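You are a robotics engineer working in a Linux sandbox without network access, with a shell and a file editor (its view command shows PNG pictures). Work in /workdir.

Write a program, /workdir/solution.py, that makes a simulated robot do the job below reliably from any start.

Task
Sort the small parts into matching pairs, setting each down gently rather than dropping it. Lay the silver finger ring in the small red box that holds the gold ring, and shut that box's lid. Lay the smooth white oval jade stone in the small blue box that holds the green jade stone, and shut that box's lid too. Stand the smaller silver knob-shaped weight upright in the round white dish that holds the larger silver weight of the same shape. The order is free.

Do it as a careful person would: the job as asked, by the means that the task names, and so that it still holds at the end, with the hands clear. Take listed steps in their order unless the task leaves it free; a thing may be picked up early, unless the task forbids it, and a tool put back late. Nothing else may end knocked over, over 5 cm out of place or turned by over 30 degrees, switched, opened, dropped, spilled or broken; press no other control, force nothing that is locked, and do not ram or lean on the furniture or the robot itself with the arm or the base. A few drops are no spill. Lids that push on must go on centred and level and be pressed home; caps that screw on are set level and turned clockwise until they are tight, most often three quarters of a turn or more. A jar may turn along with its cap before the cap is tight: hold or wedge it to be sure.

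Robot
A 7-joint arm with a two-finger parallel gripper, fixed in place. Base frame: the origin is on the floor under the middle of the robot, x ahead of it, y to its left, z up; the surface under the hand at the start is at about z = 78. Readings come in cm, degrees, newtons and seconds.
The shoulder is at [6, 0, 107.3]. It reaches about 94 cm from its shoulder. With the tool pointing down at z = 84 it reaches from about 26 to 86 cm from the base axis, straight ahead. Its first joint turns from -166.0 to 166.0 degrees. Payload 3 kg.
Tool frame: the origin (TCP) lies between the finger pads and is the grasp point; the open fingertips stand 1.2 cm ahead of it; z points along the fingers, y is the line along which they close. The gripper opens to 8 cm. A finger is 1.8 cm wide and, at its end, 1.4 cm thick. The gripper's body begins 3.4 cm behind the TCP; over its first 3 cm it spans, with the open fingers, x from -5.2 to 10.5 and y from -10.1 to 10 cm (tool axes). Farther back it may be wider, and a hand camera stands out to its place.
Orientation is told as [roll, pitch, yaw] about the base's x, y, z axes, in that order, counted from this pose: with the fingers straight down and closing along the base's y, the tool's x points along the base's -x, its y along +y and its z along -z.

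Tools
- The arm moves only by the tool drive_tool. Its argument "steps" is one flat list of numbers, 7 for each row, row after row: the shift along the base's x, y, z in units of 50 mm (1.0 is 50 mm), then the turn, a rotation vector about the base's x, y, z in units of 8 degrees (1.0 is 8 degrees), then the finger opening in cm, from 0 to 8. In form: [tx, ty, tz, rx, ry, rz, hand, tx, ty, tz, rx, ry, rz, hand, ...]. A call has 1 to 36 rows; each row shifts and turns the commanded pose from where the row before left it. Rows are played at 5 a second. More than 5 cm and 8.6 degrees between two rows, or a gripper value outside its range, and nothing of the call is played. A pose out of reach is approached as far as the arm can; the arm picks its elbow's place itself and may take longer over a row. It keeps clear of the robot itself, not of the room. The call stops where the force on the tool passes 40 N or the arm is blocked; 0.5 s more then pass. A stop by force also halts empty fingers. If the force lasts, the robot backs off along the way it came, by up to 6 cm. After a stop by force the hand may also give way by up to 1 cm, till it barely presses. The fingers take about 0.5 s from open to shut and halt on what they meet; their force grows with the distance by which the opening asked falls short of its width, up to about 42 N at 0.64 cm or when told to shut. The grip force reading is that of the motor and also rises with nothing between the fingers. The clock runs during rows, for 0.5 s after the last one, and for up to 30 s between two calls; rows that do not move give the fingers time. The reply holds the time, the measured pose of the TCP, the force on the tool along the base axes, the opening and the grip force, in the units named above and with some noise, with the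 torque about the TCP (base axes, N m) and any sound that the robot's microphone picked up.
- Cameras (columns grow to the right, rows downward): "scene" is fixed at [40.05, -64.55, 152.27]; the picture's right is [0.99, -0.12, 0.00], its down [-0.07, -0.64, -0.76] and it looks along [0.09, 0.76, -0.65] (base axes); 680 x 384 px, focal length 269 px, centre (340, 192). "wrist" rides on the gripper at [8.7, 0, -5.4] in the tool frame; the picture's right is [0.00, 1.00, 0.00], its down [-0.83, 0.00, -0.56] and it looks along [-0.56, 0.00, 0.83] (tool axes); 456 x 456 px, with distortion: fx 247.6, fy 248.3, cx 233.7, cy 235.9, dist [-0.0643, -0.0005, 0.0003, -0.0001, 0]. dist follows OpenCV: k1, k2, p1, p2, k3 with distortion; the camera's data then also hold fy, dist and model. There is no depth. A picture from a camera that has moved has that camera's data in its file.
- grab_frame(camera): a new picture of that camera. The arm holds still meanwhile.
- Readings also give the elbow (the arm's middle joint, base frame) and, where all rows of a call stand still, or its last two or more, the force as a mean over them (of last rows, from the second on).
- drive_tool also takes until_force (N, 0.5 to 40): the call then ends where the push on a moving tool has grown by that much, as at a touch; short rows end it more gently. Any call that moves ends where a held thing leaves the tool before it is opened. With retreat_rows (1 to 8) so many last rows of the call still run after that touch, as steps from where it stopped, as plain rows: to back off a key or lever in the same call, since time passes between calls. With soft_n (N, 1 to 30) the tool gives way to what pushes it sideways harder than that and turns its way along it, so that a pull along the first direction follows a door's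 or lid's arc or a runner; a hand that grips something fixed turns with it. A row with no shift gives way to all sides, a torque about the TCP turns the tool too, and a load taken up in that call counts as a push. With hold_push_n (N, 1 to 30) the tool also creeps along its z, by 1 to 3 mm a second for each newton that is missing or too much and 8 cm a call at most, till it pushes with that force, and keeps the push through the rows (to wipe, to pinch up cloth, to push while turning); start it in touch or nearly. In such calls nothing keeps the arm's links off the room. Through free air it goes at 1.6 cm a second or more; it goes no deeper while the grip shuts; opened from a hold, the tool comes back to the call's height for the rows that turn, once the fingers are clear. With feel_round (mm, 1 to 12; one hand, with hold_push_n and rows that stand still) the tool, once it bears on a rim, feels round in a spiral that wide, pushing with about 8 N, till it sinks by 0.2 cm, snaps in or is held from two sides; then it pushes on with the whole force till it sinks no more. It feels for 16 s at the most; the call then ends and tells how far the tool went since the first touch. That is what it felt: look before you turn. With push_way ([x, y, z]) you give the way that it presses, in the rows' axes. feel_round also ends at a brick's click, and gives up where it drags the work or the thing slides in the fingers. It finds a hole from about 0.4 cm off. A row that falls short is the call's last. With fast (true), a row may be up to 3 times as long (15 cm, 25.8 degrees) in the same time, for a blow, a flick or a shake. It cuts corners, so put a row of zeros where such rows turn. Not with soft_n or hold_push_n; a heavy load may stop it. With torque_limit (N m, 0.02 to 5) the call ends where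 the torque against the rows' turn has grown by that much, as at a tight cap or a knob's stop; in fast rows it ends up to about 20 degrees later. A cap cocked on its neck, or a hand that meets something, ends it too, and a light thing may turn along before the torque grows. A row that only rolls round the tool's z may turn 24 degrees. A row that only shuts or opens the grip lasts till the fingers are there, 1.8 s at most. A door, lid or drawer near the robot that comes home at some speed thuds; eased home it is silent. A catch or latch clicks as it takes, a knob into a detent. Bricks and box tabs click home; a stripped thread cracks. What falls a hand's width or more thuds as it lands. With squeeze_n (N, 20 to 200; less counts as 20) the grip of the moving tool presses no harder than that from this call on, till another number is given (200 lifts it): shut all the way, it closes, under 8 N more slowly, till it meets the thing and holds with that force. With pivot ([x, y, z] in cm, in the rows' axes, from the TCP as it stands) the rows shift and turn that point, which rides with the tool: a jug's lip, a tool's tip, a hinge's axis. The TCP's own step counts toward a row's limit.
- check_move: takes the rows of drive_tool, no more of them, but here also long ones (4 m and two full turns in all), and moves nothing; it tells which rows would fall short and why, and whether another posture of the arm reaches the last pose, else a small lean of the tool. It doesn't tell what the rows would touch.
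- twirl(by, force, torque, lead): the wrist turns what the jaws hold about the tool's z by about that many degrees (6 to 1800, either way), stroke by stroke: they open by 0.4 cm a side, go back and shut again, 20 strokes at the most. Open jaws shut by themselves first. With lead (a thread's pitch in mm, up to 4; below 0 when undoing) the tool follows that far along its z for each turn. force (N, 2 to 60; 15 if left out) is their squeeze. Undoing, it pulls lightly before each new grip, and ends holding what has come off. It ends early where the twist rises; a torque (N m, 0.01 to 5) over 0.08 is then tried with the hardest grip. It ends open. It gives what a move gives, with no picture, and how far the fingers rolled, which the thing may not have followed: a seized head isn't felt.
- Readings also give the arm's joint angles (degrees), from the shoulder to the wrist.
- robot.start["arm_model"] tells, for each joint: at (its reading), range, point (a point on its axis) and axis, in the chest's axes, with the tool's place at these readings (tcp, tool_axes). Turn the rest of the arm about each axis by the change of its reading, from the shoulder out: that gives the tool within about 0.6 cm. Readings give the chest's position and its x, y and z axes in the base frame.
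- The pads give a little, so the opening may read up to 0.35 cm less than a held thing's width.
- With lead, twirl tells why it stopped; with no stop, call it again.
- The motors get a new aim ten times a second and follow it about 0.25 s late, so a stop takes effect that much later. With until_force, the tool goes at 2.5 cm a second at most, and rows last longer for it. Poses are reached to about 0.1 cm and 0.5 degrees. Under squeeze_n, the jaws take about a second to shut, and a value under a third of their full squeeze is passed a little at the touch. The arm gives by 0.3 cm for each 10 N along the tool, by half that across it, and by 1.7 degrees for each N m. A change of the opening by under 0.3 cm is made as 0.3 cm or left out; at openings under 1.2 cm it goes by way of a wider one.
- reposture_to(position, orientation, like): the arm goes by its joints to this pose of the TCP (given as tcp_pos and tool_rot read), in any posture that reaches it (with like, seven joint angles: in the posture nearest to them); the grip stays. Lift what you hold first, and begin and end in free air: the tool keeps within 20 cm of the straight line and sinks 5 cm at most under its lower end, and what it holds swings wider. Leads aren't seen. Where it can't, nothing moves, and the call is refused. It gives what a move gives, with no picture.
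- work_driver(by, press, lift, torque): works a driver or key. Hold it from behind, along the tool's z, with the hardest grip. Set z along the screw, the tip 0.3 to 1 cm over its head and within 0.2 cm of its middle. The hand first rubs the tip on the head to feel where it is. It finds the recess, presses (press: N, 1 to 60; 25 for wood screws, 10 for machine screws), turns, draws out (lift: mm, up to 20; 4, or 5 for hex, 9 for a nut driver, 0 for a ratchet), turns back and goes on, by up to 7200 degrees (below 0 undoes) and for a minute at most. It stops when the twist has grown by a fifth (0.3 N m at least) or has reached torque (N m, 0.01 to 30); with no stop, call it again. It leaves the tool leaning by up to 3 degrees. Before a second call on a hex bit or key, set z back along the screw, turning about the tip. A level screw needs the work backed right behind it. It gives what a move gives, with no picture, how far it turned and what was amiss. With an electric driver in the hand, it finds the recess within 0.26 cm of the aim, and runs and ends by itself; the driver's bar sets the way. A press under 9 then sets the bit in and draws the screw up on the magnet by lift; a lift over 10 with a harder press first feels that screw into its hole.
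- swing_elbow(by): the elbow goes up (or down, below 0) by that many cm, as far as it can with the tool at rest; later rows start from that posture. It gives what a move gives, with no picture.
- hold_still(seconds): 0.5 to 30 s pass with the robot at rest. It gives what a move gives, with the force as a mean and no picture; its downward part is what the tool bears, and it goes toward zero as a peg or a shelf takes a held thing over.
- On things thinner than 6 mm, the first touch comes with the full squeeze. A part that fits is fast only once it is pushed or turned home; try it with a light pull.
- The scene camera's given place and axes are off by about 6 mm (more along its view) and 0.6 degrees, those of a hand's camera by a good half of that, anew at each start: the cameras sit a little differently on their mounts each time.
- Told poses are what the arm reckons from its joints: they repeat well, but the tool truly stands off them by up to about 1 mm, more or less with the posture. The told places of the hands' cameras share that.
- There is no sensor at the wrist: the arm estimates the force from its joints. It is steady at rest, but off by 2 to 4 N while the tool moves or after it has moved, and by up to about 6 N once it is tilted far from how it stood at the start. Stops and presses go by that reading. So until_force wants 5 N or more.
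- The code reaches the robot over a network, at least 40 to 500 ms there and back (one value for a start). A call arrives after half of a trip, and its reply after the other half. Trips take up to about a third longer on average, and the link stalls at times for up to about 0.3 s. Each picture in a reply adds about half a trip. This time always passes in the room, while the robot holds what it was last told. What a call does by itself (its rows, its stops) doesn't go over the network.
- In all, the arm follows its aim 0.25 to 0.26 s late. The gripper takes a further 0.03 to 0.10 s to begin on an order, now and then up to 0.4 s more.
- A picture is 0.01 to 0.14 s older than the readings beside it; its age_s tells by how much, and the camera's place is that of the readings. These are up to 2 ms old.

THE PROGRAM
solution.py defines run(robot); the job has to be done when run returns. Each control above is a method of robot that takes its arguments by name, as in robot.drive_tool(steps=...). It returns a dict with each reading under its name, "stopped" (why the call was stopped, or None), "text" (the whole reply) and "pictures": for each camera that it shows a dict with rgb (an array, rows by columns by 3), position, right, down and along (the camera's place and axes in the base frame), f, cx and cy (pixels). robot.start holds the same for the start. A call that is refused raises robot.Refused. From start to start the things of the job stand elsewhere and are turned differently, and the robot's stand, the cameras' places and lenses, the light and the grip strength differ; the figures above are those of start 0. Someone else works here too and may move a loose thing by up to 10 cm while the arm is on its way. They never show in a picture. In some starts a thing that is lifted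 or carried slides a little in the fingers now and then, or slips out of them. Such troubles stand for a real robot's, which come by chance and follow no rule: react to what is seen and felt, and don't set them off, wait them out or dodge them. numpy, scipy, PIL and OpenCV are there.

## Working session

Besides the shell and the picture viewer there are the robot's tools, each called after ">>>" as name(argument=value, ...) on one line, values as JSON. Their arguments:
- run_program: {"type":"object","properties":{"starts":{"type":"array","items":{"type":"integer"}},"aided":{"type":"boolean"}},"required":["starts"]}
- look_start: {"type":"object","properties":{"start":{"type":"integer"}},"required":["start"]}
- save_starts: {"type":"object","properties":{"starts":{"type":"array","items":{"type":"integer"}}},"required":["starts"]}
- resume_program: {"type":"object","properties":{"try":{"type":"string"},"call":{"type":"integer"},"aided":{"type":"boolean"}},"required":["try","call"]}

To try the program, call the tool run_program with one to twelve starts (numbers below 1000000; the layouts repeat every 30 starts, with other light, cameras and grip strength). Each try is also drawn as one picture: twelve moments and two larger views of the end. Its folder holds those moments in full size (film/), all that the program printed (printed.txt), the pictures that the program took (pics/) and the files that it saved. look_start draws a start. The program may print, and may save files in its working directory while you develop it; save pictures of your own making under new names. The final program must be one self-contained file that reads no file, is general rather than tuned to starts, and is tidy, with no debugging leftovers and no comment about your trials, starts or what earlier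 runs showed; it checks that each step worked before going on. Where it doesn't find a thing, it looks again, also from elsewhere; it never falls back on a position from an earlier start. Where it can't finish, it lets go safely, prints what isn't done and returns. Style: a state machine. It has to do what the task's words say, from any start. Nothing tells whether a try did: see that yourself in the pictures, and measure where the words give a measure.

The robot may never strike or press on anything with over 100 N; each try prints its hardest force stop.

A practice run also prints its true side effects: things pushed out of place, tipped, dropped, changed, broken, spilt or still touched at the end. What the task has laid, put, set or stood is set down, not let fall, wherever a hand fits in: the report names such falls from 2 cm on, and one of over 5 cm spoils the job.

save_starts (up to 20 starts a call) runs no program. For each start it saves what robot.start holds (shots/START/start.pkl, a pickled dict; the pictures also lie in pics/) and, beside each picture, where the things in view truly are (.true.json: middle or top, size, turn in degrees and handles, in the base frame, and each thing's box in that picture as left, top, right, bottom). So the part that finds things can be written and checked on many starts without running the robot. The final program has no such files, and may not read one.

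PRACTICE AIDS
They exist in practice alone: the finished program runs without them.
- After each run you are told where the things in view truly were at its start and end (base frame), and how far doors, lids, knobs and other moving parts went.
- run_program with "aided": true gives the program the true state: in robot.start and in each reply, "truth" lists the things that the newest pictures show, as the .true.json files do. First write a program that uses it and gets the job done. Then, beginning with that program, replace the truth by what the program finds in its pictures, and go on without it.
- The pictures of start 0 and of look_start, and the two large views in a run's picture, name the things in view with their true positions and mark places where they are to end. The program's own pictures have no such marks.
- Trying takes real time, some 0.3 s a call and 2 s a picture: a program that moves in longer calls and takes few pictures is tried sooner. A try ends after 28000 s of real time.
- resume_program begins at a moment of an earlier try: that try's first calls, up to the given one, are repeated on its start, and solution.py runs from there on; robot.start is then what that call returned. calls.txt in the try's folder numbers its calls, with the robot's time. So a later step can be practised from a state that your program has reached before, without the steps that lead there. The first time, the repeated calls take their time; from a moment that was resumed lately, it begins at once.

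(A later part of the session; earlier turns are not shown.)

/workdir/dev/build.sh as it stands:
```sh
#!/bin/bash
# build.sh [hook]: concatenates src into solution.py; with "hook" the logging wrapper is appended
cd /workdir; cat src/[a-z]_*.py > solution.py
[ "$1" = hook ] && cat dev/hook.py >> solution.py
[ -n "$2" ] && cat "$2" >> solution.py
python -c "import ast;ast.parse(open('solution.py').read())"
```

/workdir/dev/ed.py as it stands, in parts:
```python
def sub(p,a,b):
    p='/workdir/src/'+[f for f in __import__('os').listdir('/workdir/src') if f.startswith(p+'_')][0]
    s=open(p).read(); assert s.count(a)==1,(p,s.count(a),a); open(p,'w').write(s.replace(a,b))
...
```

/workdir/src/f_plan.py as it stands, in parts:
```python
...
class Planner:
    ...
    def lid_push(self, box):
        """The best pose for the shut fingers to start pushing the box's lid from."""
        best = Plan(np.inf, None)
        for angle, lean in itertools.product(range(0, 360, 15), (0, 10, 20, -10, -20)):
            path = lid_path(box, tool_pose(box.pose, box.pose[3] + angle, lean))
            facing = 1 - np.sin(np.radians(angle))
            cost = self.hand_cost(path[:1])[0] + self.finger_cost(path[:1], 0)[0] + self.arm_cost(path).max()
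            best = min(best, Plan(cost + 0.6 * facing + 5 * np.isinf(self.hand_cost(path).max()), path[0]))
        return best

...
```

```bash
cd /workdir && cat src/c_*.py; cat dev/ed.py dev/sum.py dev/sh.sh; cat dev/x4.py dev/hook.py
```

```text
# ---------------------------------------------------------------- vision

CAMERA_SEAT = np.array([8.66, 0.0, -5.41])
CAMERA_AXES = np.array([[0, 1, 0], [-0.827, 0, -0.562], [-0.562, 0, 0.827]]).T
OPEN_PADS = np.array([[0.12, -4.45, 0.16], [0.12, 4.45, 0.16]])   # middles of the pads with the jaws wide open
TINT_BANDS = np.array([0.05, 0.12, 0.2, 0.3])                     # either side of an outline, in radii


class View:
    """A wrist picture. `mount` is the shared correction (shift, rotation vector) of the camera's seat."""

    def __init__(self, picture, opening, mount, load=None):
        self.rgb, self.mount = picture["rgb"], mount
        self.told_origin = np.array(picture["position"], float)
        axes = np.array([picture["right"], picture["down"], picture["along"]], float).T
        self.told_axes = Rotation.from_matrix(axes).as_matrix()
        self.focal = np.array([picture["f"], picture.get("fy", picture["f"])])
        self.centre = np.array([picture["cx"], picture["cy"]])
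        self.distortion = np.array(picture.get("dist", [0.0] * 5), float)
        self.apply_mount()
        self.clear = self._beside_hand(opening, load)
        self.smooth = cv2.GaussianBlur(self.rgb.astype(np.float32), (0, 0), 0.9)
        self.smooth /= np.percentile(self.smooth[self.clear], 70, axis=0)

    def apply_mount(self):
        self.origin = self.told_origin + self.told_axes @ self.mount[:3]
        self.axes = self.told_axes @ Rotation.from_rotvec(self.mount[3:]).as_matrix()

    def _beside_hand(self, opening, load):
        """Mask of the pixels that the hand does not cover."""
        covered = np.zeros(self.rgb.shape[:2], np.uint8)
        tip = block((-1.2, 1.2), (-0.3, 1.9), (-0.9, 1.7), COARSE)
        root = block((-1.4, 1.6), (-0.3, 3.2), (-3.4, -3.4), COARSE)
        finger = np.vstack([tip, root]) + [0, opening / 2, 0]
        for solid in [finger, finger * [1, -1, 1]] + ([] if load is None else [1.2 * load]):
            corners = self.project_hand(solid, self.mount).astype(np.int32)
            cv2.fillConvexPoly(covered, cv2.convexHull(corners), 1)
        covered[int(0.91 * len(covered)):] = 1
        return covered == 0

    def _pixels(self, local):
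        flat = local[..., :2] / np.maximum(local[..., 2:], 1e-3)
        r2 = np.minimum((flat ** 2).sum(-1, keepdims=True), 3.5)
        k1, k2 = self.distortion[:2]
        return flat * (1 + r2 * (k1 + r2 * k2)) * self.focal + self.centre

    def project(self, points):
        return self._pixels((points - self.origin) @ self.axes).astype(np.float32)

    def project_hand(self, points, mount):
        """Pixels of points given in the tool frame."""
        return self._pixels(((points - CAMERA_SEAT) @ CAMERA_AXES - mount[:3])
                            @ Rotation.from_rotvec(mount[3:]).as_matrix())

    def sights(self, pixels):
        """Unit rays through the pixels, in the camera's axes."""
        matrix = np.array([[self.focal[0], 0, self.centre[0]], [0, self.focal[1], self.centre[1]], [0, 0, 1]])
        flat = cv2.undistortPointsIter(np.asarray(pixels, float).reshape(-1, 1, 2), matrix, self.distortion,
                                       None, None, (cv2.TERM_CRITERIA_COUNT, 20, 0)).reshape(-1, 2)
        rays = np.column_stack([flat, np.ones(len(flat))])
        return rays / np.linalg.norm(rays, axis=1, keepdims=True)

    @functools.lru_cache(maxsize=64)
    def paint(self, name):
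        tones = np.log(self.smooth + 0.05).transpose(2, 0, 1)
        return np.where(self.clear, PAINTS[name](*tones), np.nan).astype(np.float32)

    @functools.lru_cache(maxsize=32)
    def edges(self, blur):
        """Per pixel (cos, sin) of twice the gradient's angle, of length near 1 on the crest of an edge."""
        gx, gy = (cv2.Sobel(self.smooth, cv2.CV_32F, dx, 1 - dx) / 8 for dx in (1, 0))
        xx, yy, xy = (gx * gx).mean(2), (gy * gy).mean(2), (gx * gy).mean(2)
        slope = np.sqrt(xx + yy) + 1e-6
        crest = cv2.dilate(slope, np.ones((3, 3))) * cv2.dilate(slope, np.ones((13, 13)))
        faint = 0.02 * (self.smooth.mean(2) + 0.15)
        layer = np.dstack([xx - yy, 2 * xy]) / (slope * np.sqrt(crest + faint ** 2))[..., None]
        if blur:
            layer = cv2.GaussianBlur(layer, (0, 0), blur) * np.float32(np.hypot(1, blur / 2))
        layer[~self.clear] = np.nan
        return layer

    def without(self, things):
        """A copy of the picture with these things masked out."""
        covered, other = np.zeros(self.clear.shape, np.uint8), copy.copy(self)
        for thing in things:
            if thing.pose is not None and self.axes[:, 2] @ (thing.pose[:3] - self.origin) > 8:
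                cv2.fillConvexPoly(covered, cv2.convexHull(self.project(thing.points()).astype(np.int32)), 1)
        other.clear = self.clear & (cv2.dilate(covered, disk(2)) == 0)
        return other

    def shows(self, point, radius=0.0):
        """Whether the level disc round the point is in the picture and clear of the hand."""
        marks = point + radius * np.vstack([np.zeros(3), heading(np.arange(0, 360, 45))])
        return bool(np.isfinite(sample(self.paint("any"), self.project(marks[None]))).all())


def sample(layer, pixels):
    """The layer's values at a table of pixels; NaN outside the picture."""
    return cv2.remap(layer, pixels.astype(np.float32), None, cv2.INTER_LINEAR, borderValue=(np.nan,) * 3)


def pad_pixels(views):
    """Middles of the two black finger pads, which stay sharp in the mean of many pictures."""
    grey, middles = np.mean([view.smooth.mean(2) for view in views], axis=0), []
    for u, v in views[0].project_hand(OPEN_PADS, np.zeros(6)).astype(int):
        patch = grey[v - 50:v + 50, u - 50:u + 50]
        dark = patch < 0.55 * np.percentile(patch, 10) + 0.45 * np.percentile(patch, 65)
        dark = cv2.morphologyEx(dark.astype(np.uint8), cv2.MORPH_OPEN, np.ones((5, 5)))
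        _, labels, _, centroids = cv2.connectedComponentsWithStats(dark)
        pad = np.bincount(labels[40:60, 40:60].ravel(), minlength=2)[1:].argmax() + 1
        middles.append(centroids[pad] + [u - 50, v - 50])
    return np.array(middles)


def feature_pairs(views):
    """For features seen in two pictures: the pictures' indices (n, 2) and the rays to them (n, 2, 3)."""
    sift, features, pairs, rays = cv2.SIFT_create(contrastThreshold=0.015), {}, [], []
    for index, view in enumerate(views):
        grey = np.clip(170 * view.smooth.mean(2), 0, 255).astype(np.uint8)
        keys, codes = sift.detectAndCompute(grey, cv2.erode(view.clear.astype(np.uint8), np.ones((15, 15))))
        if len(keys) > 2:
            features[index] = view.sights([np.subtract(key.pt, 0.25) for key in keys]), codes
    for i, j in itertools.combinations(features, 2):
        if 3 < np.linalg.norm(views[i].origin - views[j].origin) < 45:
            for best, second in cv2.BFMatcher().knnMatch(features[i][1], features[j][1], k=2):
                if best.distance < 0.75 * second.distance:
                    pairs.append((i, j))
                    rays.append((features[i][0][best.queryIdx], features[j][0][best.trainIdx]))
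    return np.reshape(pairs, (-1, 2)).astype(int), np.reshape(rays, (-1, 2, 3))


def calibrate(views, mount):
    """Corrects `mount` so that the pads show where they are and the rays to each feature meet."""
    pads, (pairs, rays) = pad_pixels(views), feature_pairs(views)
    axes = np.array([view.told_axes for view in views])[pairs]
    origins = np.array([view.told_origin for view in views])[pairs]
    doubt = np.array([0.3, 0.3, 0.4, 0.006, 0.006, 0.006])

    def residuals(guess, scale):
        world = np.einsum("nkij,nkj->nki", axes, rays @ Rotation.from_rotvec(guess[3:]).as_matrix().T)
        ends = origins + axes @ guess[:3]
        normals = np.cross((ends[:, 1] - ends[:, 0])[:, None], world)
        miss = views[0].focal[0] * (normals[:, 0] * world[:, 1]).sum(1) / np.linalg.norm(normals, axis=(1, 2))
        return np.concatenate([0.3 * miss / np.hypot(1, miss / scale), guess / doubt,
                               4 * (views[0].project_hand(OPEN_PADS, guess) - pads).ravel()])

    for scale in (3.0, 1.0):
        mount[:] = least_squares(residuals, mount, x_scale=doubt, args=(scale,)).x
    for view in views:
        view.apply_mount()


def alignment(view, pixels, along, blur):
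    """From -1 to 1: whether edges at the pixels run in the directions `along`."""
    twice = 2 * np.arctan2(along[..., 1], along[..., 0])
    found = sample(view.edges(round(blur)), pixels)
    return -found[..., 0] * np.cos(twice) - found[..., 1] * np.sin(twice)


def rim_marks(pixels):
    """The pixels' convex hull, evenly spread points on it and its direction at these."""
    hull = cv2.convexHull(pixels)[:, 0]
    loop = np.vstack([hull, hull[:1]])
    length = np.concatenate([[0], np.cumsum(np.linalg.norm(np.diff(loop, axis=0), axis=1))])
    marks = (np.arange(32)[:, None] + [0.3, 0.7]) / 32 * length[-1]
    ends = np.stack([np.interp(marks, length, loop[:, 0]), np.interp(marks, length, loop[:, 1])], -1)
    return hull, ends.mean(1), ends[:, 1] - ends[:, 0]


def outline_scores(shape, view, pose, shifts, blur):
    """How well the picture shows the shape's outline and paints at `pose` moved by each of `shifts`."""
    middle = pose[:3] + shape.level * UP
    offsets = (view.project(middle + shifts) - view.project(middle))[:, None]
    blur *= view.focal[0] / np.linalg.norm(middle - view.origin)

    def around(paint, points, centre, *scales):
        return sample(view.paint(paint), np.vstack([centre + scale * (points - centre) for scale in scales]) + offsets)

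    hulls, edges, paints = [], [], []
    for solid, paint, scale in shape.solids:
        hull, points, along = rim_marks(view.project(placed(solid, pose)))
        free = [all(cv2.pointPolygonTest(other, tuple(point), True) < -0.5 for other in hulls) for point in points]
        hulls.append(hull)
        if any(free):
            edges.append(alignment(view, points[free] + offsets, along[free], blur))
            inside = around(paint or shape.ground, points[free], points.mean(0), scale)
            paints.append(np.nan_to_num(inside, nan=0.85).mean(1))
    edges = np.hstack(edges)
    outline = np.nansum(edges, axis=1) / np.where(np.isfinite(edges), 1.0, 0.3).sum(1)
    points = rim_marks(np.vstack(hulls))[1]
    if shape.tint:
        inner, outer = (around("tint", points, points.mean(0), *(1 + side * TINT_BANDS)) for side in (-1, 1))
        greener = np.nan_to_num(inner - outer).reshape(len(shifts), len(TINT_BANDS), -1).mean(1)
        outline = np.tanh(greener / shape.tint).mean(1) * (0.45 + 0.9 * outline)
    ground = np.nan_to_num(around(shape.ground, points, points.mean(0), 1.35), nan=0.7).mean(1)
    return outline * (0.15 + 0.85 * np.min(paints, axis=0)) * (0.1 + 0.9 * ground ** 2)


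def fit(shape, views, pose, slack, yaw_slack=180):
    """The best (score, pose) of the shape within about `slack` of `pose`; of several pictures, two must bear it out."""
    step = min(max(0.12 * shape.radius, slack / 12), 0.5)
    yaw_step = 15 if shape.period else 0
    half = min(yaw_slack, shape.period / 2)
    sideways, turns, score = span(-slack, slack, step), span(-half, half, 15), 0.0
    for _ in range(5):
        shifts = lattice(sideways, sideways, [0])
        scores = np.array([[outline_scores(shape, view, pose + [0, 0, 0, angle], shifts, 0.6 * step)
                            for angle in turns] for view in views])
        i, j = np.unravel_index(np.argmax(scores.mean(0)), scores.shape[1:])
        pose, score = pose + [*shifts[j], turns[i]], np.sort(scores[:, i, j])[-2:][0]
        step, yaw_step = step / 2, yaw_step / 2
        sideways, turns = step * np.arange(-3, 4), np.unique(yaw_step * np.arange(-1, 2))
    return score, pose


def tray_fit(shape, view, point, yaw, cell=0.07):
    """The best (score, pose) of a tray that has this yaw and reaches to near the point; its rim is a bright line."""
    x, y = (np.arange(-half, half, cell) for half in 2 * TRAY_HALF + 3)
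    grid = placed(lattice(x, y, [shape.level]), [*point[:2], TABLE, yaw]).reshape(len(x), -1, 3)
    shade, crest = sample(view.paint("shade"), view.project(grid)), np.round((TRAY_HALF - 0.18) / cell).astype(int)
    totals = 0
    for across, along in ((0, np.array([1, 0])), (1, np.array([0, 1]))):
        line = cv2.GaussianBlur(shade, tuple(1 + 8 * along), 3)
        before, after = (line - np.roll(line, side, across) for side in (-4, 4))
        ridge = np.tanh(6 * np.minimum(before, after) + 1.5 * (before + after))
        sums = cv2.blur(np.dstack([np.nan_to_num(ridge), np.where(np.isnan(ridge), 0.5, 1)]),
                        tuple(1 + 2 * crest[1 - across] * along)) * crest[1 - across]
        totals = totals + np.roll(sums, crest[across], across) + np.roll(sums, -crest[across], across)
    within = (np.abs(x[:, None]) < TRAY_HALF[0] + 3) & (np.abs(y) < TRAY_HALF[1] + 3)
    scores = within * totals[..., 0] / totals[..., 1]
    best = np.unravel_index(scores.argmax(), scores.shape)
    return scores[best], np.array([*grid[best][:2], TABLE, yaw])


def blots(shape, view, allowed, most):
    """Up to `most` places where the picture shows a round outline, or a patch of paint, of the shape's size."""
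    cell = min(shape.radius / 4, 0.4)
    ticks = np.arange(-28, 28, cell)
    below = view.origin + 10 * view.axes[:, 2] * [1, 1, 0]
    grid = lattice(below[0] + ticks, below[1] + ticks, [TABLE + shape.level]).reshape(len(ticks), -1, 3)
    ways = heading(np.arange(0, 360, 18))
    if shape.paint:
        patch = np.nan_to_num(sample(view.paint(shape.paint), view.project(grid)))
        strength = cv2.GaussianBlur(patch, (0, 0), 0.6 * shape.radius / cell)
    else:
        middles, strength = view.project(grid), 0.0
        per_cm = [view.project(grid + axis) - middles for axis in np.eye(3)[:2]]
        for x, y, _ in ways:
            rim = view.project(grid + shape.radius * np.array([x, y, 0]))
            strength += np.nan_to_num(alignment(view, rim, x * per_cm[1] - y * per_cm[0], 2)) / len(ways)
    size = round(shape.radius / cell)
    ranks = strength * (strength == maximum_filter(strength, 2 * size))
    if shape.paint:                             # an open lid makes a patch much longer than its box
        ranks[::size, ::size] += 0.3 * strength[::size, ::size]
    spots = grid[ranks > 0.15][np.argsort(-ranks[ranks > 0.15])] - shape.level * UP
    return list(spots[allowed(spots)][:most])


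def nearest_views(shape, views, spot):
    """The three nearest of the pictures that would show the shape at the spot."""
    showing = [view for view in views if view.shows(spot[:3] + shape.level * UP, min(shape.radius, 1.5))]
    return sorted(showing, key=lambda view: spacing(view.origin, spot))[:3]


def solitude(shape, views, pose):
    """1 where the ground round the shape is even, down to 0.5 where the shape seems part of something larger."""
    steps = []
    for view in views:
        rim = rim_marks(view.project(placed(shape.surface, pose)))[1]
        steps.append(np.diff(sample(view.paint("shade"), (1.35 * rim - 0.35 * rim.mean(0))[None])))
    return 1 - 0.5 * ramp(np.nansum(np.abs(steps)) / (1 + np.isfinite(steps).sum()), 0.045, 0.08)


def search(shape, views, ground, allowed, most=14):
    """All fits of the shape at the blots that two of the pictures show, as (score, pose)."""
    tried, finds = [], []
    for spot in (spot for view in views for spot in blots(shape, view, allowed, most)):
        showing = nearest_views(shape, views, spot)
        if len(showing) > 1 and all(spacing(spot, other) > 0.6 * shape.radius for other in tried):
            tried.append(spot)
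            slack = shape.radius if shape.paint else 0.8 * shape.radius
            score, pose = fit(shape, showing, np.array([*spot[:2], ground(spot), 0]), slack)
            finds.append((score * (solitude(shape, showing, pose) if shape.smooth else 1), pose))
    return finds


def sub(p,a,b):
    p='/workdir/src/'+[f for f in __import__('os').listdir('/workdir/src') if f.startswith(p+'_')][0]
    s=open(p).read(); assert s.count(a)==1,(p,s.count(a),a); open(p,'w').write(s.replace(a,b))
def block_(p,start,end,new):
    p='/workdir/src/'+[f for f in __import__('os').listdir('/workdir/src') if f.startswith(p+'_')][0]
    s=open(p).read(); assert s.count(start)==1,(p,start); i=s.index(start); j=s.index(end,i) if end else len(s); open(p,'w').write(s[:i]+new+s[j:])
"""sum.py RUNPREFIX: states, setbacks, weakest finds, true end places"""
import sys,glob,re,pickle; sys.path.insert(0,'dev')
import numpy as np
for r in sorted(glob.glob(f'runs/{sys.argv[1]}*')):
    L=open(r+'/log.txt').read().split('\n'); out=[]
    for l in L:
        if l.startswith('== ') and l.split()[1] not in('choose','recover'): w=l.split(); out.append(w[1][:4]+(':'+w[3][0] if w[1] in('pick','seek') else ''))
        if l.startswith('!!'): out.append('['+l[11:90]+']')
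        if 'still' in l and 'False' in l: out.append('(moved?)')
    d=pickle.load(open(r+'/log.pkl','rb')); T=d['views'][-1]['truth']; s=''
    for a,b in(('jade','blue'),('ring','red'),('weight','dish')):
        if a in T and b in T: s+=f" {a}:{np.hypot(*(T[a]-T[b])[:2]):.1f}/z{T[a][2]:.1f}"
    no=[re.sub(r' tilt.*','',l[7:]).replace(' NO','') for l in L if l.startswith('  find') and ' NO' in l]
    print(r[5:],' '.join(out),'|',s,'| NO:',', '.join(no[:8]),len(no))
#!/bin/bash
# sh.sh RUN PATTERN NLINES [occurrence]
awk -v a="$2" -v n="$3" -v o="${4:-1}" '$0~a{c++} c>=o{print; if(++k>=n) exit}' /workdir/runs/$1/log.txt | grep -v ' look ' | sed 's/, /,/g; s/  */ /g; s/ q3.*q7 [-0-9.]*//; s/: the force on the tool changed by as muc.*//; s/ tilt 0//;s/next - //' | cut -c1-${W:-140}


# experiment: lets each part fall once in mid-carry
_cruise, _dropped = Arm.cruise, set()


def _cruise_drop(self, *goals):
    s = _L['sorter']
    if self.load is not None and s.job.part.name not in _dropped and s.job.part.name in _DROP:
        _dropped.add(s.job.part.name)
        legs = self._through(goals, 2, 7)
        self.move(*legs[:max(1, int(len(legs) * np.random.default_rng(int(self.reading['t'] * 10)).uniform(0.0, 0.6)))], pace=2.1)
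        self.grip(3.5)
        self.grip(0)
        _say('  DROPPED at', _r(self.pose))
        raise Setback('test drop')
    return _cruise(self, *goals)


_DROP = ('small weight',)
Arm.cruise = _cruise_drop


# ---- development hook: logging only
import pickle as _pickle, time as _time, traceback as _tb
_L = dict(views=[], lines=[], truth={}, state='', finds=[], extra=[])
_NAMES = {'red box': 'red', 'blue box': 'blue', 'white dish': 'dish', 'silver ring': 'ring', 'small weight': 'weight',
          'white jade': 'jade', 'green jade': 'green', 'gold ring': 'gold', 'large weight': 'big', 'tray': 'tray'}


_KEYS = 't,tcp_pos,tool_rot,contact_force,moment,gripper_width,gripper_force,joint angles,elbow,chest position,chest axes'.split(',')


def _r(x, n=2):
    return np.round(np.array(x, float), n).tolist()


def _say(*a):
    _L['lines'].append(' '.join(str(x) for x in a))


def _truth(reply):
    T, o = reply.get('truth') or [], _L['truth']
    rings = []
    for t in T:
        n = t['name']
        if 'centre' not in t:
            continue
        c = np.array(t['centre'], float); y = t.get('yaw', 0); f = t.get('foot_top_z', [0])[0]
        if n == 'ring':
            rings.append(np.array([*(c + 0.25 * heading(y + 90))[:2], f, y]))
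        if n == 'jade stone':
            o['jade' if t['size'][0] > 3.1 else 'green'] = np.array([*c[:2], f, y])
        if n == 'test weight':
            o['weight' if max(t['size']) < 3.5 else 'big'] = np.array([*c[:2], f, 0])
        if n == 'sorting tray':
            o['tray'] = np.array([*c[:2], f, y])
        if n == 'desiccant dish':
            o['dish'] = np.array([*c[:2], f, 0])
        if n == 'stone box':
            for col in ('red', 'blue'):
                if any(l['name'] == col + ' box lid' and spacing(l['pivot'], c) < 3.9 for l in T):
                    o[col] = np.array([*c[:2], f, y])
    for p in rings:
        gold = 'red' in o and spacing(p, placed([-1.15, 0.05, 0], o['red'])) < 0.9 and p[2] < 78.6
        o['gold' if gold or ('red' not in o and p[2] > 78.3) else 'ring'] = p


def _install():
    call, look, accept, init = Arm._call, Arm.look, Scene._accept, Sorter.__init__

    def _call(self, control, **kw):
        call(self, control, **kw)
        r = self.reading
        _truth(r)
        _L['n'] = _L.get('n', 0) + 1
        _say(f"   #{_L['n']} t{r['t']:.0f}", getattr(control, '__name__', '?')[:5], len(kw.get('steps', [])) // 7, kw.get('until_force', ''), _r(r['tcp_pos']), _r(r['tool_rot'], 1),
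             'F', _r(r['contact_force'], 1), 'w', r['gripper_width'], r['gripper_force'], 'q3', r['joint angles'][2], 'q7', r['joint angles'][6],
             (r['stopped'] or '')[:60], [l for l in r['text'].split('\n') if l.split(':')[0] not in _KEYS and not l.startswith(('joints allow', 'mean force', 'stopped in', 'stops so far', 'out of reach, approached as far as the arm can: row 1'))] or '')

    def _look(self):
        r = self.robot.grab_frame(camera='wrist')
        _truth(r)
        _L['n'] = _L.get('n', 0) + 1
        p = r['pictures']['wrist']
        _L['views'].append(dict(state=_L['state'], pic=p, width=self.width, load=self.load, truth=dict(_L['truth']), raw=r.get('truth'), pose=self.pose.copy(), mount=self.mount))
        _say(f"   #{_L['n']} look", len(_L['views']) - 1)
        for t in r.get('truth') or []:
            if 'centre' in t and t['name'] in ('ring', 'test weight', 'jade stone'):
                c = (np.array(t['centre']) - self.pose[:3]) @ self.axes
                if self.load is not None and np.linalg.norm(c) < 3:
                    _say('  inhand', _r(c - (self.load.max(0) + self.load.min(0)) / 2), 'tilt', t.get('tilt'))
                elif t['name'] == 'test weight' and t.get('tilt', 0) > 10:
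                    _say('  lying', t['centre'], t.get('yaw'), t.get('tilt'))
        return View(p, self.width, self.mount, self.load)

    def _accept(self, thing, finds):
        ok = accept(self, thing, finds)
        tp = _L['truth'].get(_NAMES[thing.name])
        top = sorted(finds, key=lambda f: -f[0])
        others = [f for f in top[1:] if spacing(f[1], top[0][1]) > 1.5 or f[2].tilt != top[0][2].tilt]
        err = ''
        if top and tp is not None:
            e = top[0][1] - tp
            e[3] = (e[3] + top[0][2].period / 2) % top[0][2].period - top[0][2].period / 2 if top[0][2].period else 0
            err = _r(e)
        _say('  find', thing.name, 'OK' if ok else 'NO', *([round(float(top[0][0] * top[0][2].least), 2), 'tilt', top[0][2].tilt, _r(top[0][1])] if top else []),
             'next', round(float(others[0][0] * others[0][2].least), 2) if others else '-', 'err', err)
        return ok

    def _init(self, robot):
        _truth(robot.start)
        init(self, robot)
        _L['sorter'] = self

    Arm._call, Arm.look, Scene._accept, Sorter.__init__ = _call, _look, _accept, _init

    def wrap(name):
        f = getattr(Sorter, name)

        @functools.wraps(f)
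        def g(self):
            _L['state'] = name
            _say('==', name, self.job.part.name if self.job else '', 'cpu', round(_time.process_time() - _L['t0']))
            try:
                return f(self)
            except Setback as e:
                _say('!! SETBACK', name, e)
                raise
            except Exception:
                _say('!! SETBACK EXCEPTION', _tb.format_exc())
                raise
        setattr(Sorter, name, g)

    for name in [n for n in 'survey choose seek reach slide pick place verify shut recover park finish review'.split() if hasattr(Sorter, n)]:
        wrap(name)

    still = Scene.still_there

    def _still(self, thing, view):
        ok = still(self, thing, view)
        score, pose = fit(thing.shape, [view], thing.pose, 1.0, 0)
        _say('  still', thing.name, ok, round(float(score), 2), _r(pose - thing.pose)[:2])
        return ok
    Scene.still_there = _still
    approach = Sorter.approach

    def _approach(self, thing, make_plan):
        def logged():
            plan = make_plan()
            _say('  plan', round(float(plan.cost), 2), None if plan.pose is None else _r(plan.pose), plan.opening)
            return plan
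        return approach(self, thing, logged)
    Sorter.approach = _approach


def run(robot):
    _L['t0'] = _time.process_time()
    _install()
    try:
        Sorter(robot).run()
    except Exception:
        _say(_tb.format_exc())
        print(_tb.format_exc()[-600:])
    s = _L.pop('sorter')
    open('log.txt', 'w').write('\n'.join(_L['lines']))
    _pickle.dump(dict(views=_L['views'], edge=s.scene.edge, bare=s.scene.bare, fixtures=s.scene.fixtures.astype(np.float32)), open('log.pkl', 'wb'))
```

```bash
cd /workdir && cat dev/t62.py; cat dev/plan30b.py; cat dev/drop30.py
```

```text
import sys; sys.path.insert(0,'dev')
from plan30 import *
for s in (12,14,19,21,27,3):
    S,o=sorter(s); j=S.scene.pairings[1]; j.part.pose=j.mate.pose=None; box=j.holder; P=S.planner(); print(s,box.pose.round())
    for lean in (0,10,20,30,-10,-20,-30,-40):
        r=[]
        for angle in range(0,360,15):
            path=lid_path(box,tool_pose(box.pose,box.pose[3]+angle,lean))
            r.append((P.hand_cost(path[:1])[0]+P.finger_cost(path[:1],0)[0]+P.arm_cost(path).max()+0.6*(1-np.sin(np.radians(angle)))+5*np.isinf(P.hand_cost(path).max()),angle,P.towers.query(forearm_plan(path))[0].min()))
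        c,a,g=min(r); print(f'  L{lean} {c:.0f} a{a} g{g:.0f}',end=';')
    print()
"""whole-job offline plan with slides: plan30b.py layouts"""
import sys; sys.path.insert(0,'dev')
from plan30 import *
lit=[(-11.3,21.8,1.05),(-10.5,16.9,1.2),(-5.6,16.6,1.2),(-4.6,21.7,.9)]
def gap(S,p): return min(S.planner().towers.query(forearm_plan(p.pose))[0].min(),99)
for s in [int(a) for a in sys.argv[1:]]:
    S,o=sorter(s); jobs=list(S.scene.pairings); out=[]
    S.scene.litter=np.vstack([placed(lathe((0,0),(r,0))+[u,v,1.6],o['blue']) for u,v,r in lit])
    while jobs:
        plans=[S.plan_pick(j) for j in jobs]; i=int(np.argmin([p.cost+12*(not j.has_lid) for p,j in zip(plans,jobs)])); j=jobs.pop(i); p=plans[i]; t=j.part.name.split()[1][0]
        if p.pose is not None and p.shift is not None: j.part.pose[:3]+=p.shift; j.slides=9; p=S.plan_pick(j); t+='s'
        if p.pose is None: out.append(t+' FAIL'); continue
        load=held_points(j.part,p.pose); j.part.pose=None; r=S.plan_place(j,load,round(p.pose[4])); g=[gap(S,p)]
        t+=f" {p.cost:.0f} L{p.pose[4]:.0f} p{r.cost:.0f}"
        if r.pose is not None: g.append(gap(S,r))
        if j.has_lid:
            j.mate.pose=None; l=S.planner().lid_push(j.holder); t+=f' l{l.cost:.0f}'; j.holder.shape=j.holder.shapes[1]; g.append(gap(S,l))
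        out.append(t+(f' gap{min(g):.0f}' if min(g)<14 else ''))
    print(s,' | '.join(out),flush=True)
"""feasibility of regrasping dropped parts: drop30.py part n seed"""
import sys; A=sys.argv[1:]; sys.argv=['x']; __name__='m'
exec(open('/workdir/dev/plan30.py').read())
def case(k,n):
    rng=np.random.default_rng(1000*k+n); s=n%30; S,o=sorter(s); j=S.scene.pairings[k]
    S.scene.bare=placed(lattice(span(-45,30,3),[-5,-2,1,4,7,10],[0]),o['blue'])
    for q in S.scene.pairings[:2]:
        if q is not j and (k==2 or rng.random()<0.5): q.holder.shape=q.holder.shapes[1]; q.part.pose=q.mate.pose=None
    a,b=j.part.pose.copy(),j.holder.pose; j.part.pose=None; tree=cKDTree(S.scene.points()[:,:2][S.scene.points()[:,2]<83])
    j.part.shape=j.part.shapes[-1]
    while True:
        p=a+(b-a)*max(0,rng.uniform(-0.7,1)); p[:2]+=rng.normal(0,3.5,2); p[3]=rng.uniform(-180,180); p[2]=S.scene.ground(p); j.part.pose=p
        if tree.query(j.part.points()[::5,:2])[0].min()>0.1: return S,j,s
if A:
  k=int(A[0]); res=[]
  for n in range(int(A[2]),int(A[2])+int(A[1])):
    S,j,s=case(k,n); p=S.plan_pick(j); t=''
    if p.pose is None:
        g=min(S.planner().grasp(j.part,l,g) for l in LEANS for g in j.part.shape.grips); t='nopark' if g.pose is not None else 'nograsp'
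        near=min((cKDTree(q.points()[:,:2]).query(j.part.pose[:2])[0],q.name) for q in S.scene.holders+[S.scene.tray])
        print(n,t,'r%.0f'%spacing(j.part.pose,SHOULDER),'axis-az %.0f'%(wrapped(2*(j.part.pose[3]-azimuth(j.part.pose)))/2),'%.1f %s'%near,flush=True)
    res.append(p.cost)
  res=np.array(res); print('part',k,'n',len(res),'inf',np.isinf(res).sum(),'costs',np.sort(res[np.isfinite(res)]).round().astype(int).tolist())
```

```bash
cd /workdir && python - <<'E'
exec(open('dev/ed.py').read())
sub('f',"itertools.product(range(0, 360, 15), (0, 10, 20, -10, -20)):\n            path = lid_path","itertools.product(range(0, 360, 15), range(-30, 31, 10)):\n            path = lid_path")
E
dev/build.sh; time python dev/t62.py; time python dev/drop30.py 2 24 0
```

```text
12 [  37.   40.   78. -174.]
  L0 4 a75 g10;  L10 6 a195 g13;  L20 7 a180 g12;  L30 8 a255 g13;  L-10 6 a120 g11;  L-20 7 a120 g12;  L-30 7 a105 g12;  L-40 8 a105 g14;
14 [ 50.   1.  78. -63.]
  L0 70 a150 g5;  L10 63 a120 g6;  L20 43 a150 g7;  L30 23 a165 g9;  L-10 inf a0 g6;  L-20 inf a0 g7;  L-30 31 a330 g9;  L-40 15 a0 g11;
19 [ 5. 66. 78. 32.]
  L0 72 a135 g3;  L10 68 a135 g5;  L20 42 a165 g8;  L30 13 a165 g10;  L-10 76 a300 g5;  L-20 44 a345 g8;  L-30 14 a345 g10;  L-40 inf a0 g13;
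21 [11. 59. 78. 63.]
  L0 69 a90 g5;  L10 52 a90 g7;  L20 31 a120 g8;  L30 inf a0 g8;  L-10 inf a0 g4;  L-20 inf a0 g4;  L-30 inf a0 g5;  L-40 inf a0 g6;
27 [ 10.  60.  78. -40.]
  L0 7 a75 g9;  L10 4 a120 g10;  L20 7 a135 g9;  L30 8 a240 g13;  L-10 5 a300 g10;  L-20 7 a75 g11;  L-30 7 a90 g11;  L-40 8 a75 g15;
3 [46. -3. 78.  4.]
  L0 14 a60 g13;  L10 5 a60 g14;  L20 4 a45 g13;  L30 9 a0 g17;  L-10 12 a270 g12;  L-20 13 a180 g17;  L-30 10 a165 g19;  L-40 10 a165 g20;
part 2 n 24 inf 0 costs [12, 13, 15, 17, 32, 33, 34, 35, 35, 36, 36, 36, 37, 38, 39, 39, 39, 40, 42, 42, 46, 51, 81, 88]
real	0m5.279s
user	0m7.181s
sys	0m0.127s

real	1m6.135s
user	1m17.289s
sys	0m0.184s
```

```bash
cd /workdir && dev/build.sh hook && awk 'length>120' src/*.py | head
```

```text
(no output)
```

>>> run_program(starts=[2474,2479,2481,2472,2487,2480], aided=true)

```text
start 2474: the program ran to its end; ended at 1258 s after 515 calls; force stops 0; side effects: bangle was pushed out of place; picture: runs/048_start2474/film.png
truly, at the start (base frame, cm): ring middle [58.5, -15.2, 78.4], turned 35.0 degrees; stone box middle [49.8, 1.1, 79.3], turned -63.0 degrees; red box lid middle [54.5, 3.5, 84.5], turned to 105.0 degrees (shut 0.0, open 105.0); jade stone middle [71.3, -20.4, 78.9], turned 58.0 degrees; stone box middle [49.0, -37.0, 79.3], turned -90.0 degrees; blue box lid middle [54.3, -37.0, 84.5], turned to 105.0 degrees (shut 0.0, open 105.0); test weight middle [57.2, -46.0, 79.6], turned -81.0 degrees; gel dish top [49.0, -55.0, 78.4], turned -90.0 degrees; ring middle [49.1, 2.1, 78.8], turned -63.0 degrees; jade stone middle [49.0, -36.0, 78.9], turned -90.0 degrees; zoom knob middle [60.9, 14.9, 111.9], turned to 0.0 degrees (shut 0.0, open 180.0); microscope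 lamp switch middle [54.4, 12.8, 81.5], turned to -12.0 degrees (shut -12.0, open 12.0); amethyst stone middle [65.9, -26.5, 79.1], turned -83.0 degrees; focus knob middle [58.5, 19.8, 97.7], turned to -0.8 degrees (shut -90.0, open 180.0); test ticket middle [68.5, -12.0, 78.0], turned -87.0 degrees; ruby stone middle [65.6, -31.4, 79.0], turned -36.0 degrees
truly, at the end (base frame, cm): stone box middle [47.4, 0.0, 79.3], turned -65.0 degrees; red box lid middle [47.0, -0.2, 81.4], turned to -0.0 degrees (shut 0.0, open 105.0); stone box middle [49.1, -37.1, 79.3], turned -90.0 degrees; blue box lid middle [48.6, -37.1, 81.4], turned to -0.0 degrees (shut 0.0, open 105.0); test weight middle [49.1, -56.2, 80.0], turned -154.0 degrees; gel dish top [49.0, -55.0, 78.4], turned -90.0 degrees; test weight middle [49.0, -53.5, 80.4], turned -90.0 degrees; desiccant dish middle [49.0, -55.0, 80.0], turned -90.0 degrees; diamond tester power button middle [65.5, -53.0, 80.1], slid to -0.0 (shut 0.0, open 0.2); reference mirror middle [65.0, -45.0, 79.0], turned -90.0 degrees; diamond tester middle [65.5, -58.1, 79.0], turned -90.0 degrees; turquoise stone middle [66.1, -38.0, 78.8], turned 11.0 degrees; loupe middle [72.3, -53.1, 78.8], turned -78.0 degrees; ruby stone middle [65.6, -31.4, 79.0], turned -36.0 degrees; sapphire stone middle [71.3, -37.5, 78.9], turned -161.0 degrees; jade bangle middle [60.0, -26.4, 79.2], turned -113.0 degrees
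truly, parts that move: red box lid turns from 0 (shut) to 105 (open) degrees: 105 at the start, -0 to 105 on the way, -0 at the end; blue box lid turns from 0 (shut) to 105 (open) degrees: 105 at the start, -0 to 105 on the way, -0 at the end; zoom knob turns from 0 (shut) to 180 (open) degrees: 0 at the start, 0 to 0 on the way, 0 at the end; microscope lamp switch turns from -12 (shut) to 12 (open) degrees: -12 at the start, -12 to -12 on the way, -12 at the end; focus knob turns from -90 (shut) to 180 (open) degrees: -0.8 at the start, -0.8 to -0.8 on the way, -0.8 at the end; microscope head slides from -6 (shut) to 12 (open) mm: -0 at the start, -0 to -0 on the way, -0 at the end; cabinet plus button slides from 0 (shut) to 2 (open) mm: -0 at the start, -0 to -0 on the way, -0 at the end; cabinet drying button slides from 0 (shut) to 2 (open) mm: -0 at the start, -0 to -0 on the way, -0 at the end
reach: the small weight is gone
pick: the fingers met something beside the small weight

start 2479: the program ran to its end; ended at 523 s after 221 calls; force stops 0; side effects: none; picture: runs/048_start2479/film.png
truly, at the start (base frame, cm): ring middle [37.7, 60.8, 78.4], turned 80.0 degrees; stone box middle [4.8, 65.7, 79.3], turned 32.0 degrees; red box lid middle [2.0, 70.2, 84.5], turned to 105.0 degrees (shut 0.0, open 105.0); jade stone middle [25.4, 76.3, 78.9], turned 148.0 degrees; stone box middle [42.0, 54.0, 79.3], turned 0.0 degrees; blue box lid middle [42.0, 59.3, 84.5], turned to 105.0 degrees (shut 0.0, open 105.0); test weight middle [37.8, 45.5, 79.6], turned 115.0 degrees; gel dish top [60.0, 54.0, 78.4], turned 0.0 degrees; focus knob middle [-14.8, 63.5, 97.7], turned to -0.8 degrees (shut -90.0, open 180.0); microscope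 head middle [-16.1, 70.2, 112.2], slid to -0.0 (shut -0.6, open 1.2); microscope lamp switch middle [-7.8, 59.4, 81.5], turned to -12.0 degrees (shut -12.0, open 12.0); ring middle [3.9, 64.9, 78.8], turned 32.0 degrees; gem microscope middle [-13.7, 75.5, 91.1], turned 0.0 degrees; test ticket middle [17.0, 73.5, 78.0], turned 3.0 degrees
truly, at the end (base frame, cm): stone box middle [5.9, 64.0, 79.3], turned 29.0 degrees; red box lid middle [6.2, 63.5, 81.4], turned to -0.0 degrees (shut 0.0, open 105.0); stone box middle [42.1, 54.1, 79.3], turned 0.0 degrees; blue box lid middle [42.1, 53.6, 81.4], turned to -0.0 degrees (shut 0.0, open 105.0); test weight middle [61.4, 53.8, 80.0], turned -153.0 degrees; gel dish top [60.0, 54.0, 78.4], turned 0.0 degrees; test weight middle [58.5, 54.0, 80.4], turned 0.0 degrees; desiccant dish middle [60.0, 54.0, 80.0], turned 0.0 degrees; diamond tester power button middle [58.0, 70.5, 80.1], slid to -0.0 (shut 0.0, open 0.2); reference mirror middle [50.0, 70.0, 79.0], turned 0.0 degrees; diamond tester middle [63.1, 70.5, 79.0], turned 0.0 degrees; turquoise stone middle [43.0, 71.2, 78.8], turned 101.0 degrees; loupe middle [58.1, 77.3, 78.8], turned 12.0 degrees; ruby stone middle [36.4, 70.6, 79.0], turned 54.0 degrees; sapphire stone middle [42.5, 76.3, 78.9], turned -71.0 degrees; rubber stamp middle [77.5, 71.0, 81.9], turned -17.0 degrees
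truly, parts that move: red box lid turns from 0 (shut) to 105 (open) degrees: 105 at the start, -0 to 105 on the way, -0 at the end; blue box lid turns from 0 (shut) to 105 (open) degrees: 105 at the start, -0 to 105 on the way, -0 at the end; focus knob turns from -90 (shut) to 180 (open) degrees: -0.8 at the start, -0.8 to -0.8 on the way, -0.8 at the end; microscope head slides from -6 (shut) to 12 (open) mm: -0 at the start, -0 to -0 on the way, -0 at the end; microscope lamp switch turns from -12 (shut) to 12 (open) degrees: -12 at the start, -12 to -12 on the way, -12 at the end; cabinet plus button slides from 0 (shut) to 2 (open) mm: -0 at the start, -0 to -0 on the way, -0 at the end; cabinet minus button slides from 0 (shut) to 2 (open) mm: -0 at the start, -0 to -0 on the way, -0 at the end; cabinet drying button slides from 0 (shut) to 2 (open) mm: -0 at the start, -0 to -0 on the way, -0 at the end
shut: the lid of the red box is not home

start 2481: the program ran to its end; ended at 567 s after 228 calls; force stops 0; side effects: none; picture: runs/048_start2481/film.png
truly, at the start (base frame, cm): ring middle [48.9, 48.2, 78.4], turned 145.0 degrees; stone box middle [11.4, 59.3, 79.3], turned 63.0 degrees; red box lid middle [6.7, 61.7, 84.5], turned to 105.0 degrees (shut 0.0, open 105.0); jade stone middle [30.4, 81.3, 78.9], turned 148.0 degrees; stone box middle [47.0, 59.0, 79.3], turned 0.0 degrees; blue box lid middle [47.0, 64.3, 84.5], turned to 105.0 degrees (shut 0.0, open 105.0); test weight middle [73.7, 57.9, 79.6], turned 46.0 degrees; gel dish top [65.0, 59.0, 78.4], turned 0.0 degrees; focus knob middle [-9.8, 68.5, 97.7], turned to -0.8 degrees (shut -90.0, open 180.0); zoom knob middle [-4.9, 70.9, 111.9], turned to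 0.0 degrees (shut 0.0, open 180.0); microscope lamp switch middle [-2.8, 64.4, 81.5], turned to -12.0 degrees (shut -12.0, open 12.0); ring middle [11.0, 58.1, 78.8], turned 63.0 degrees; microscope head middle [-11.1, 75.2, 112.2], slid to -0.0 (shut -0.6, open 1.2)
truly, at the end (base frame, cm): stone box middle [13.4, 58.4, 79.3], turned 63.0 degrees; red box lid middle [13.8, 58.2, 81.4], turned to -0.0 degrees (shut 0.0, open 105.0); stone box middle [47.1, 59.1, 79.3], turned 0.0 degrees; blue box lid middle [47.1, 58.6, 81.4], turned to -0.0 degrees (shut 0.0, open 105.0); test weight middle [65.6, 57.3, 80.0], turned 119.0 degrees; gel dish top [65.0, 59.0, 78.4], turned 0.0 degrees; test weight middle [63.5, 59.0, 80.4], turned 0.0 degrees; desiccant dish middle [65.0, 59.0, 80.0], turned 0.0 degrees; diamond tester power button middle [63.0, 75.5, 80.1], slid to -0.0 (shut 0.0, open 0.2); reference mirror middle [55.0, 75.0, 79.0], turned 0.0 degrees; diamond tester middle [68.1, 75.5, 79.0], turned 0.0 degrees; turquoise stone middle [48.0, 76.1, 78.8], turned 101.0 degrees; loupe middle [63.1, 82.3, 78.8], turned 12.0 degrees; ruby stone middle [41.4, 75.6, 79.0], turned 54.0 degrees; sapphire stone middle [47.5, 81.3, 78.9], turned -71.0 degrees; quartz stone middle [42.4, 80.7, 79.0], turned -118.0 degrees
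truly, parts that move: red box lid turns from 0 (shut) to 105 (open) degrees: 105 at the start, -0 to 105 on the way, -0 at the end; blue box lid turns from 0 (shut) to 105 (open) degrees: 105 at the start, -0 to 105 on the way, -0 at the end; focus knob turns from -90 (shut) to 180 (open) degrees: -0.8 at the start, -0.8 to -0.8 on the way, -0.8 at the end; zoom knob turns from 0 (shut) to 180 (open) degrees: 0 at the start, 0 to 0 on the way, 0 at the end; microscope lamp switch turns from -12 (shut) to 12 (open) degrees: -12 at the start, -12 to -12 on the way, -12 at the end; microscope head slides from -6 (shut) to 12 (open) mm: -0 at the start, -0 to -0 on the way, -0 at the end; right gas strut turns from -40 (shut) to 25 (open) degrees: -0 at the start, -0 to -0 on the way, -0 at the end; cabinet plus button slides from 0 (shut) to 2 (open) mm: -0 at the start, -0 to -0 on the way, -0 at the end

start 2472: the program ran to its end; ended at 480 s after 186 calls; force stops 0; side effects: none; picture: runs/048_start2472/film.png
truly, at the start (base frame, cm): ring middle [60.2, 23.3, 78.4], turned -133.0 degrees; stone box middle [36.9, 39.7, 79.3], turned -174.0 degrees; red box lid middle [37.5, 34.5, 84.5], turned to 105.0 degrees (shut 0.0, open 105.0); jade stone middle [68.4, 39.6, 78.9], turned 103.0 degrees; stone box middle [64.3, 12.0, 79.3], turned -45.0 degrees; blue box lid middle [68.1, 15.8, 84.5], turned to 105.0 degrees (shut 0.0, open 105.0); test weight middle [57.4, 16.8, 79.6], turned 9.0 degrees; ring middle [38.1, 40.1, 78.8], turned -174.0 degrees; jade stone middle [63.6, 12.7, 78.9], turned -45.0 degrees; zoom knob middle [36.1, 57.2, 111.9], turned to 0.0 degrees (shut 0.0, open 180.0); amethyst stone middle [68.9, 31.4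, 79.1], turned -38.0 degrees; microscope lamp switch middle [33.0, 51.1, 81.5], turned to -12.0 degrees (shut -12.0, open 12.0); ruby stone middle [72.1, 27.7, 79.0], turned 9.0 degrees; test ticket middle [60.5, 43.5, 78.0], turned -42.0 degrees; focus knob middle [30.9, 58.9, 97.7], turned to -0.8 degrees (shut -90.0, open 180.0); sorting tray middle [72.5, 31.5, 78.6], turned -45.0 degrees
truly, at the end (base frame, cm): stone box middle [36.8, 39.8, 79.3], turned -174.0 degrees; red box lid middle [36.8, 40.3, 81.4], turned to -0.0 degrees (shut 0.0, open 105.0); stone box middle [64.5, 12.1, 79.3], turned -45.0 degrees; blue box lid middle [64.1, 11.7, 81.4], turned to -0.0 degrees (shut 0.0, open 105.0); microscope lamp switch middle [33.0, 51.1, 81.5], turned to -12.0 degrees (shut -12.0, open 12.0); focus knob middle [30.9, 58.9, 97.7], turned to -0.8 degrees (shut -90.0, open 180.0); gem microscope middle [40.2, 66.7, 91.1], turned -45.0 degrees; microscope head middle [34.7, 64.5, 112.2], slid to -0.0 (shut -0.6, open 1.2); test ticket middle [60.5, 43.5, 78.0], turned -42.0 degrees; sorting tray middle [72.6, 31.5, 78.6], turned -45.0 degrees; paper cup middle [59.7, 65.9, 81.5], turned -45.0 degrees
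truly, parts that move: red box lid turns from 0 (shut) to 105 (open) degrees: 105 at the start, -0 to 105 on the way, -0 at the end; blue box lid turns from 0 (shut) to 105 (open) degrees: 105 at the start, -0 to 105 on the way, -0 at the end; zoom knob turns from 0 (shut) to 180 (open) degrees: 0 at the start, 0 to 0 on the way, 0 at the end; microscope lamp switch turns from -12 (shut) to 12 (open) degrees: -12 at the start, -12 to -12 on the way, -12 at the end; focus knob turns from -90 (shut) to 180 (open) degrees: -0.8 at the start, -0.8 to -0.8 on the way, -0.8 at the end; microscope head slides from -6 (shut) to 12 (open) mm: -0 at the start, -0 to -0 on the way, -0 at the end; cabinet plus button slides from 0 (shut) to 2 (open) mm: -0 at the start, -0 to -0 on the way, -0 at the end; cabinet minus button slides from 0 (shut) to 2 (open) mm: -0 at the start, -0 to -0 on the way, -0 at the end

start 2487: the program ran to its end; ended at 443 s after 188 calls; force stops 0; side effects: none; picture: runs/048_start2487/film.png
truly, at the start (base frame, cm): ring middle [36.2, 42.9, 78.4], turned 4.0 degrees; stone box middle [9.6, 59.6, 79.3], turned -40.0 degrees; red box lid middle [13.0, 63.7, 84.5], turned to 105.0 degrees (shut 0.0, open 105.0); stone box middle [47.0, 54.0, 79.3], turned 0.0 degrees; blue box lid middle [47.0, 59.3, 84.5], turned to 105.0 degrees (shut 0.0, open 105.0); gel dish top [65.0, 54.0, 78.4], turned 0.0 degrees; jade stone middle [46.0, 54.0, 78.9], turned 0.0 degrees
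truly, at the end (base frame, cm): stone box middle [9.5, 59.7, 79.3], turned -40.0 degrees; red box lid middle [9.2, 59.3, 81.4], turned to -0.0 degrees (shut 0.0, open 105.0); stone box middle [47.0, 54.1, 79.3], turned 0.0 degrees; blue box lid middle [47.0, 53.6, 81.4], turned to -0.0 degrees (shut 0.0, open 105.0); gel dish top [65.0, 54.0, 78.4], turned 0.0 degrees; test ticket middle [22.0, 73.5, 78.0], turned 3.0 degrees; gem microscope middle [-8.7, 75.5, 91.1], turned 0.0 degrees; amethyst stone middle [36.5, 70.9, 79.1], turned 7.0 degrees; microscope head middle [-11.1, 70.2, 112.2], slid to -0.0 (shut -0.6, open 1.2); citrine stone middle [35.7, 75.8, 79.0], turned -165.0 degrees; paper cup middle [5.7, 88.8, 81.5], turned 0.0 degrees; sorting tray middle [39.0, 73.5, 78.6], turned 0.0 degrees; ruby stone middle [41.4, 70.6, 79.0], turned 54.0 degrees; quartz stone middle [42.4, 75.7, 79.0], turned -118.0 degrees; turquoise stone middle [48.0, 71.1, 78.8], turned 101.0 degrees; sapphire stone middle [47.5, 76.3, 78.9], turned -71.0 degrees
truly, parts that move: red box lid turns from 0 (shut) to 105 (open) degrees: 105 at the start, -0 to 105 on the way, -0 at the end; blue box lid turns from 0 (shut) to 105 (open) degrees: 105 at the start, -0 to 105 on the way, -0 at the end; zoom knob turns from 0 (shut) to 180 (open) degrees: 0 at the start, 0 to 0 on the way, 0 at the end; focus knob turns from -90 (shut) to 180 (open) degrees: -0.8 at the start, -0.8 to -0.8 on the way, -0.8 at the end; microscope head slides from -6 (shut) to 12 (open) mm: -0 at the start, -0 to -0 on the way, -0 at the end; microscope lamp switch turns from -12 (shut) to 12 (open) degrees: -12 at the start, -12 to -12 on the way, -12 at the end; cabinet plus button slides from 0 (shut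) to 2 (open) mm: -0 at the start, -0 to -0 on the way, -0 at the end; cabinet minus button slides from 0 (shut) to 2 (open) mm: -0 at the start, -0 to -0 on the way, -0 at the end

start 2480: the program ran to its end; ended at 730 s after 318 calls; force stops 0; side effects: none; picture: runs/048_start2480/film.png
truly, at the start (base frame, cm): ring middle [49.2, 38.0, 78.4], turned 158.0 degrees; stone box middle [45.2, 28.5, 79.3], turned 12.0 degrees; red box lid middle [44.1, 33.7, 84.5], turned to 105.0 degrees (shut 0.0, open 105.0); jade stone middle [71.9, 43.1, 78.9], turned 103.0 degrees; stone box middle [67.9, 15.6, 79.3], turned -45.0 degrees; blue box lid middle [71.6, 19.3, 84.5], turned to 105.0 degrees (shut 0.0, open 105.0); test weight middle [75.4, 17.1, 79.6], turned 61.0 degrees; gel dish top [80.6, 2.9, 78.4], turned -45.0 degrees; zoom knob middle [39.6, 60.7, 111.9], turned to 0.0 degrees (shut 0.0, open 180.0); focus knob middle [34.4, 62.4, 97.7], turned to -0.8 degrees (shut -90.0, open 180.0); microscope head middle [38.2, 68.1, 112.2], slid to -0.0 (shut -0.6, open 1.2); microscope lamp switch middle [36.5, 54.6, 81.5], turned to -12.0 degrees (shut -12.0, open 12.0); ring middle [44.0, 28.1, 78.8], turned 12.0 degrees; gem microscope middle [43.7, 70.2, 91.1], turned -45.0 degrees
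truly, at the end (base frame, cm): stone box middle [45.3, 28.6, 79.3], turned 12.0 degrees; red box lid middle [45.4, 28.1, 81.4], turned to -0.0 degrees (shut 0.0, open 105.0); stone box middle [68.1, 15.5, 79.3], turned -44.0 degrees; blue box lid middle [67.7, 15.2, 81.4], turned to -0.0 degrees (shut 0.0, open 105.0); test weight middle [80.7, 1.5, 80.0], turned 126.0 degrees; gel dish top [80.6, 2.9, 78.4], turned -45.0 degrees; test weight middle [79.6, 3.9, 80.4], turned -45.0 degrees; desiccant dish middle [80.6, 2.9, 80.0], turned -45.0 degrees; diamond tester power button middle [90.9, 15.9, 80.1], slid to -0.0 (shut 0.0, open 0.2); diamond tester middle [94.4, 12.4, 79.0], turned -45.0 degrees; reference mirror middle [84.8, 21.2, 79.0], turned -45.0 degrees; rubber stamp middle [105.0, 2.5, 81.9], turned -62.0 degrees; loupe middle [95.7, 20.7, 78.8], turned -33.0 degrees; turquoise stone middle [80.7, 27.0, 78.8], turned 56.0 degrees; jade bangle middle [102.9, 21.6, 78.6], turned -45.0 degrees; ink pad middle [114.4, -5.7, 78.8], turned -135.0 degrees
truly, parts that move: red box lid turns from 0 (shut) to 105 (open) degrees: 105 at the start, -0 to 105 on the way, -0 at the end; blue box lid turns from 0 (shut) to 105 (open) degrees: 105 at the start, -0 to 105 on the way, -0 at the end; zoom knob turns from 0 (shut) to 180 (open) degrees: 0 at the start, 0 to 0 on the way, 0 at the end; focus knob turns from -90 (shut) to 180 (open) degrees: -0.8 at the start, -0.8 to -0.8 on the way, -0.8 at the end; microscope head slides from -6 (shut) to 12 (open) mm: -0 at the start, -0 to -0 on the way, -0 at the end; microscope lamp switch turns from -12 (shut) to 12 (open) degrees: -12 at the start, -12 to -12 on the way, -12 at the end; cabinet plus button slides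 from 0 (shut) to 2 (open) mm: -0 at the start, -0 to -0 on the way, -0 at the end; cabinet minus button slides from 0 (shut) to 2 (open) mm: -0 at the start, -0 to -0 on the way, -0 at the end
pick: stopped in row 5: the held thing left the tool; the commanded pose is now the measured one
pick: the small weight has slipped out
```

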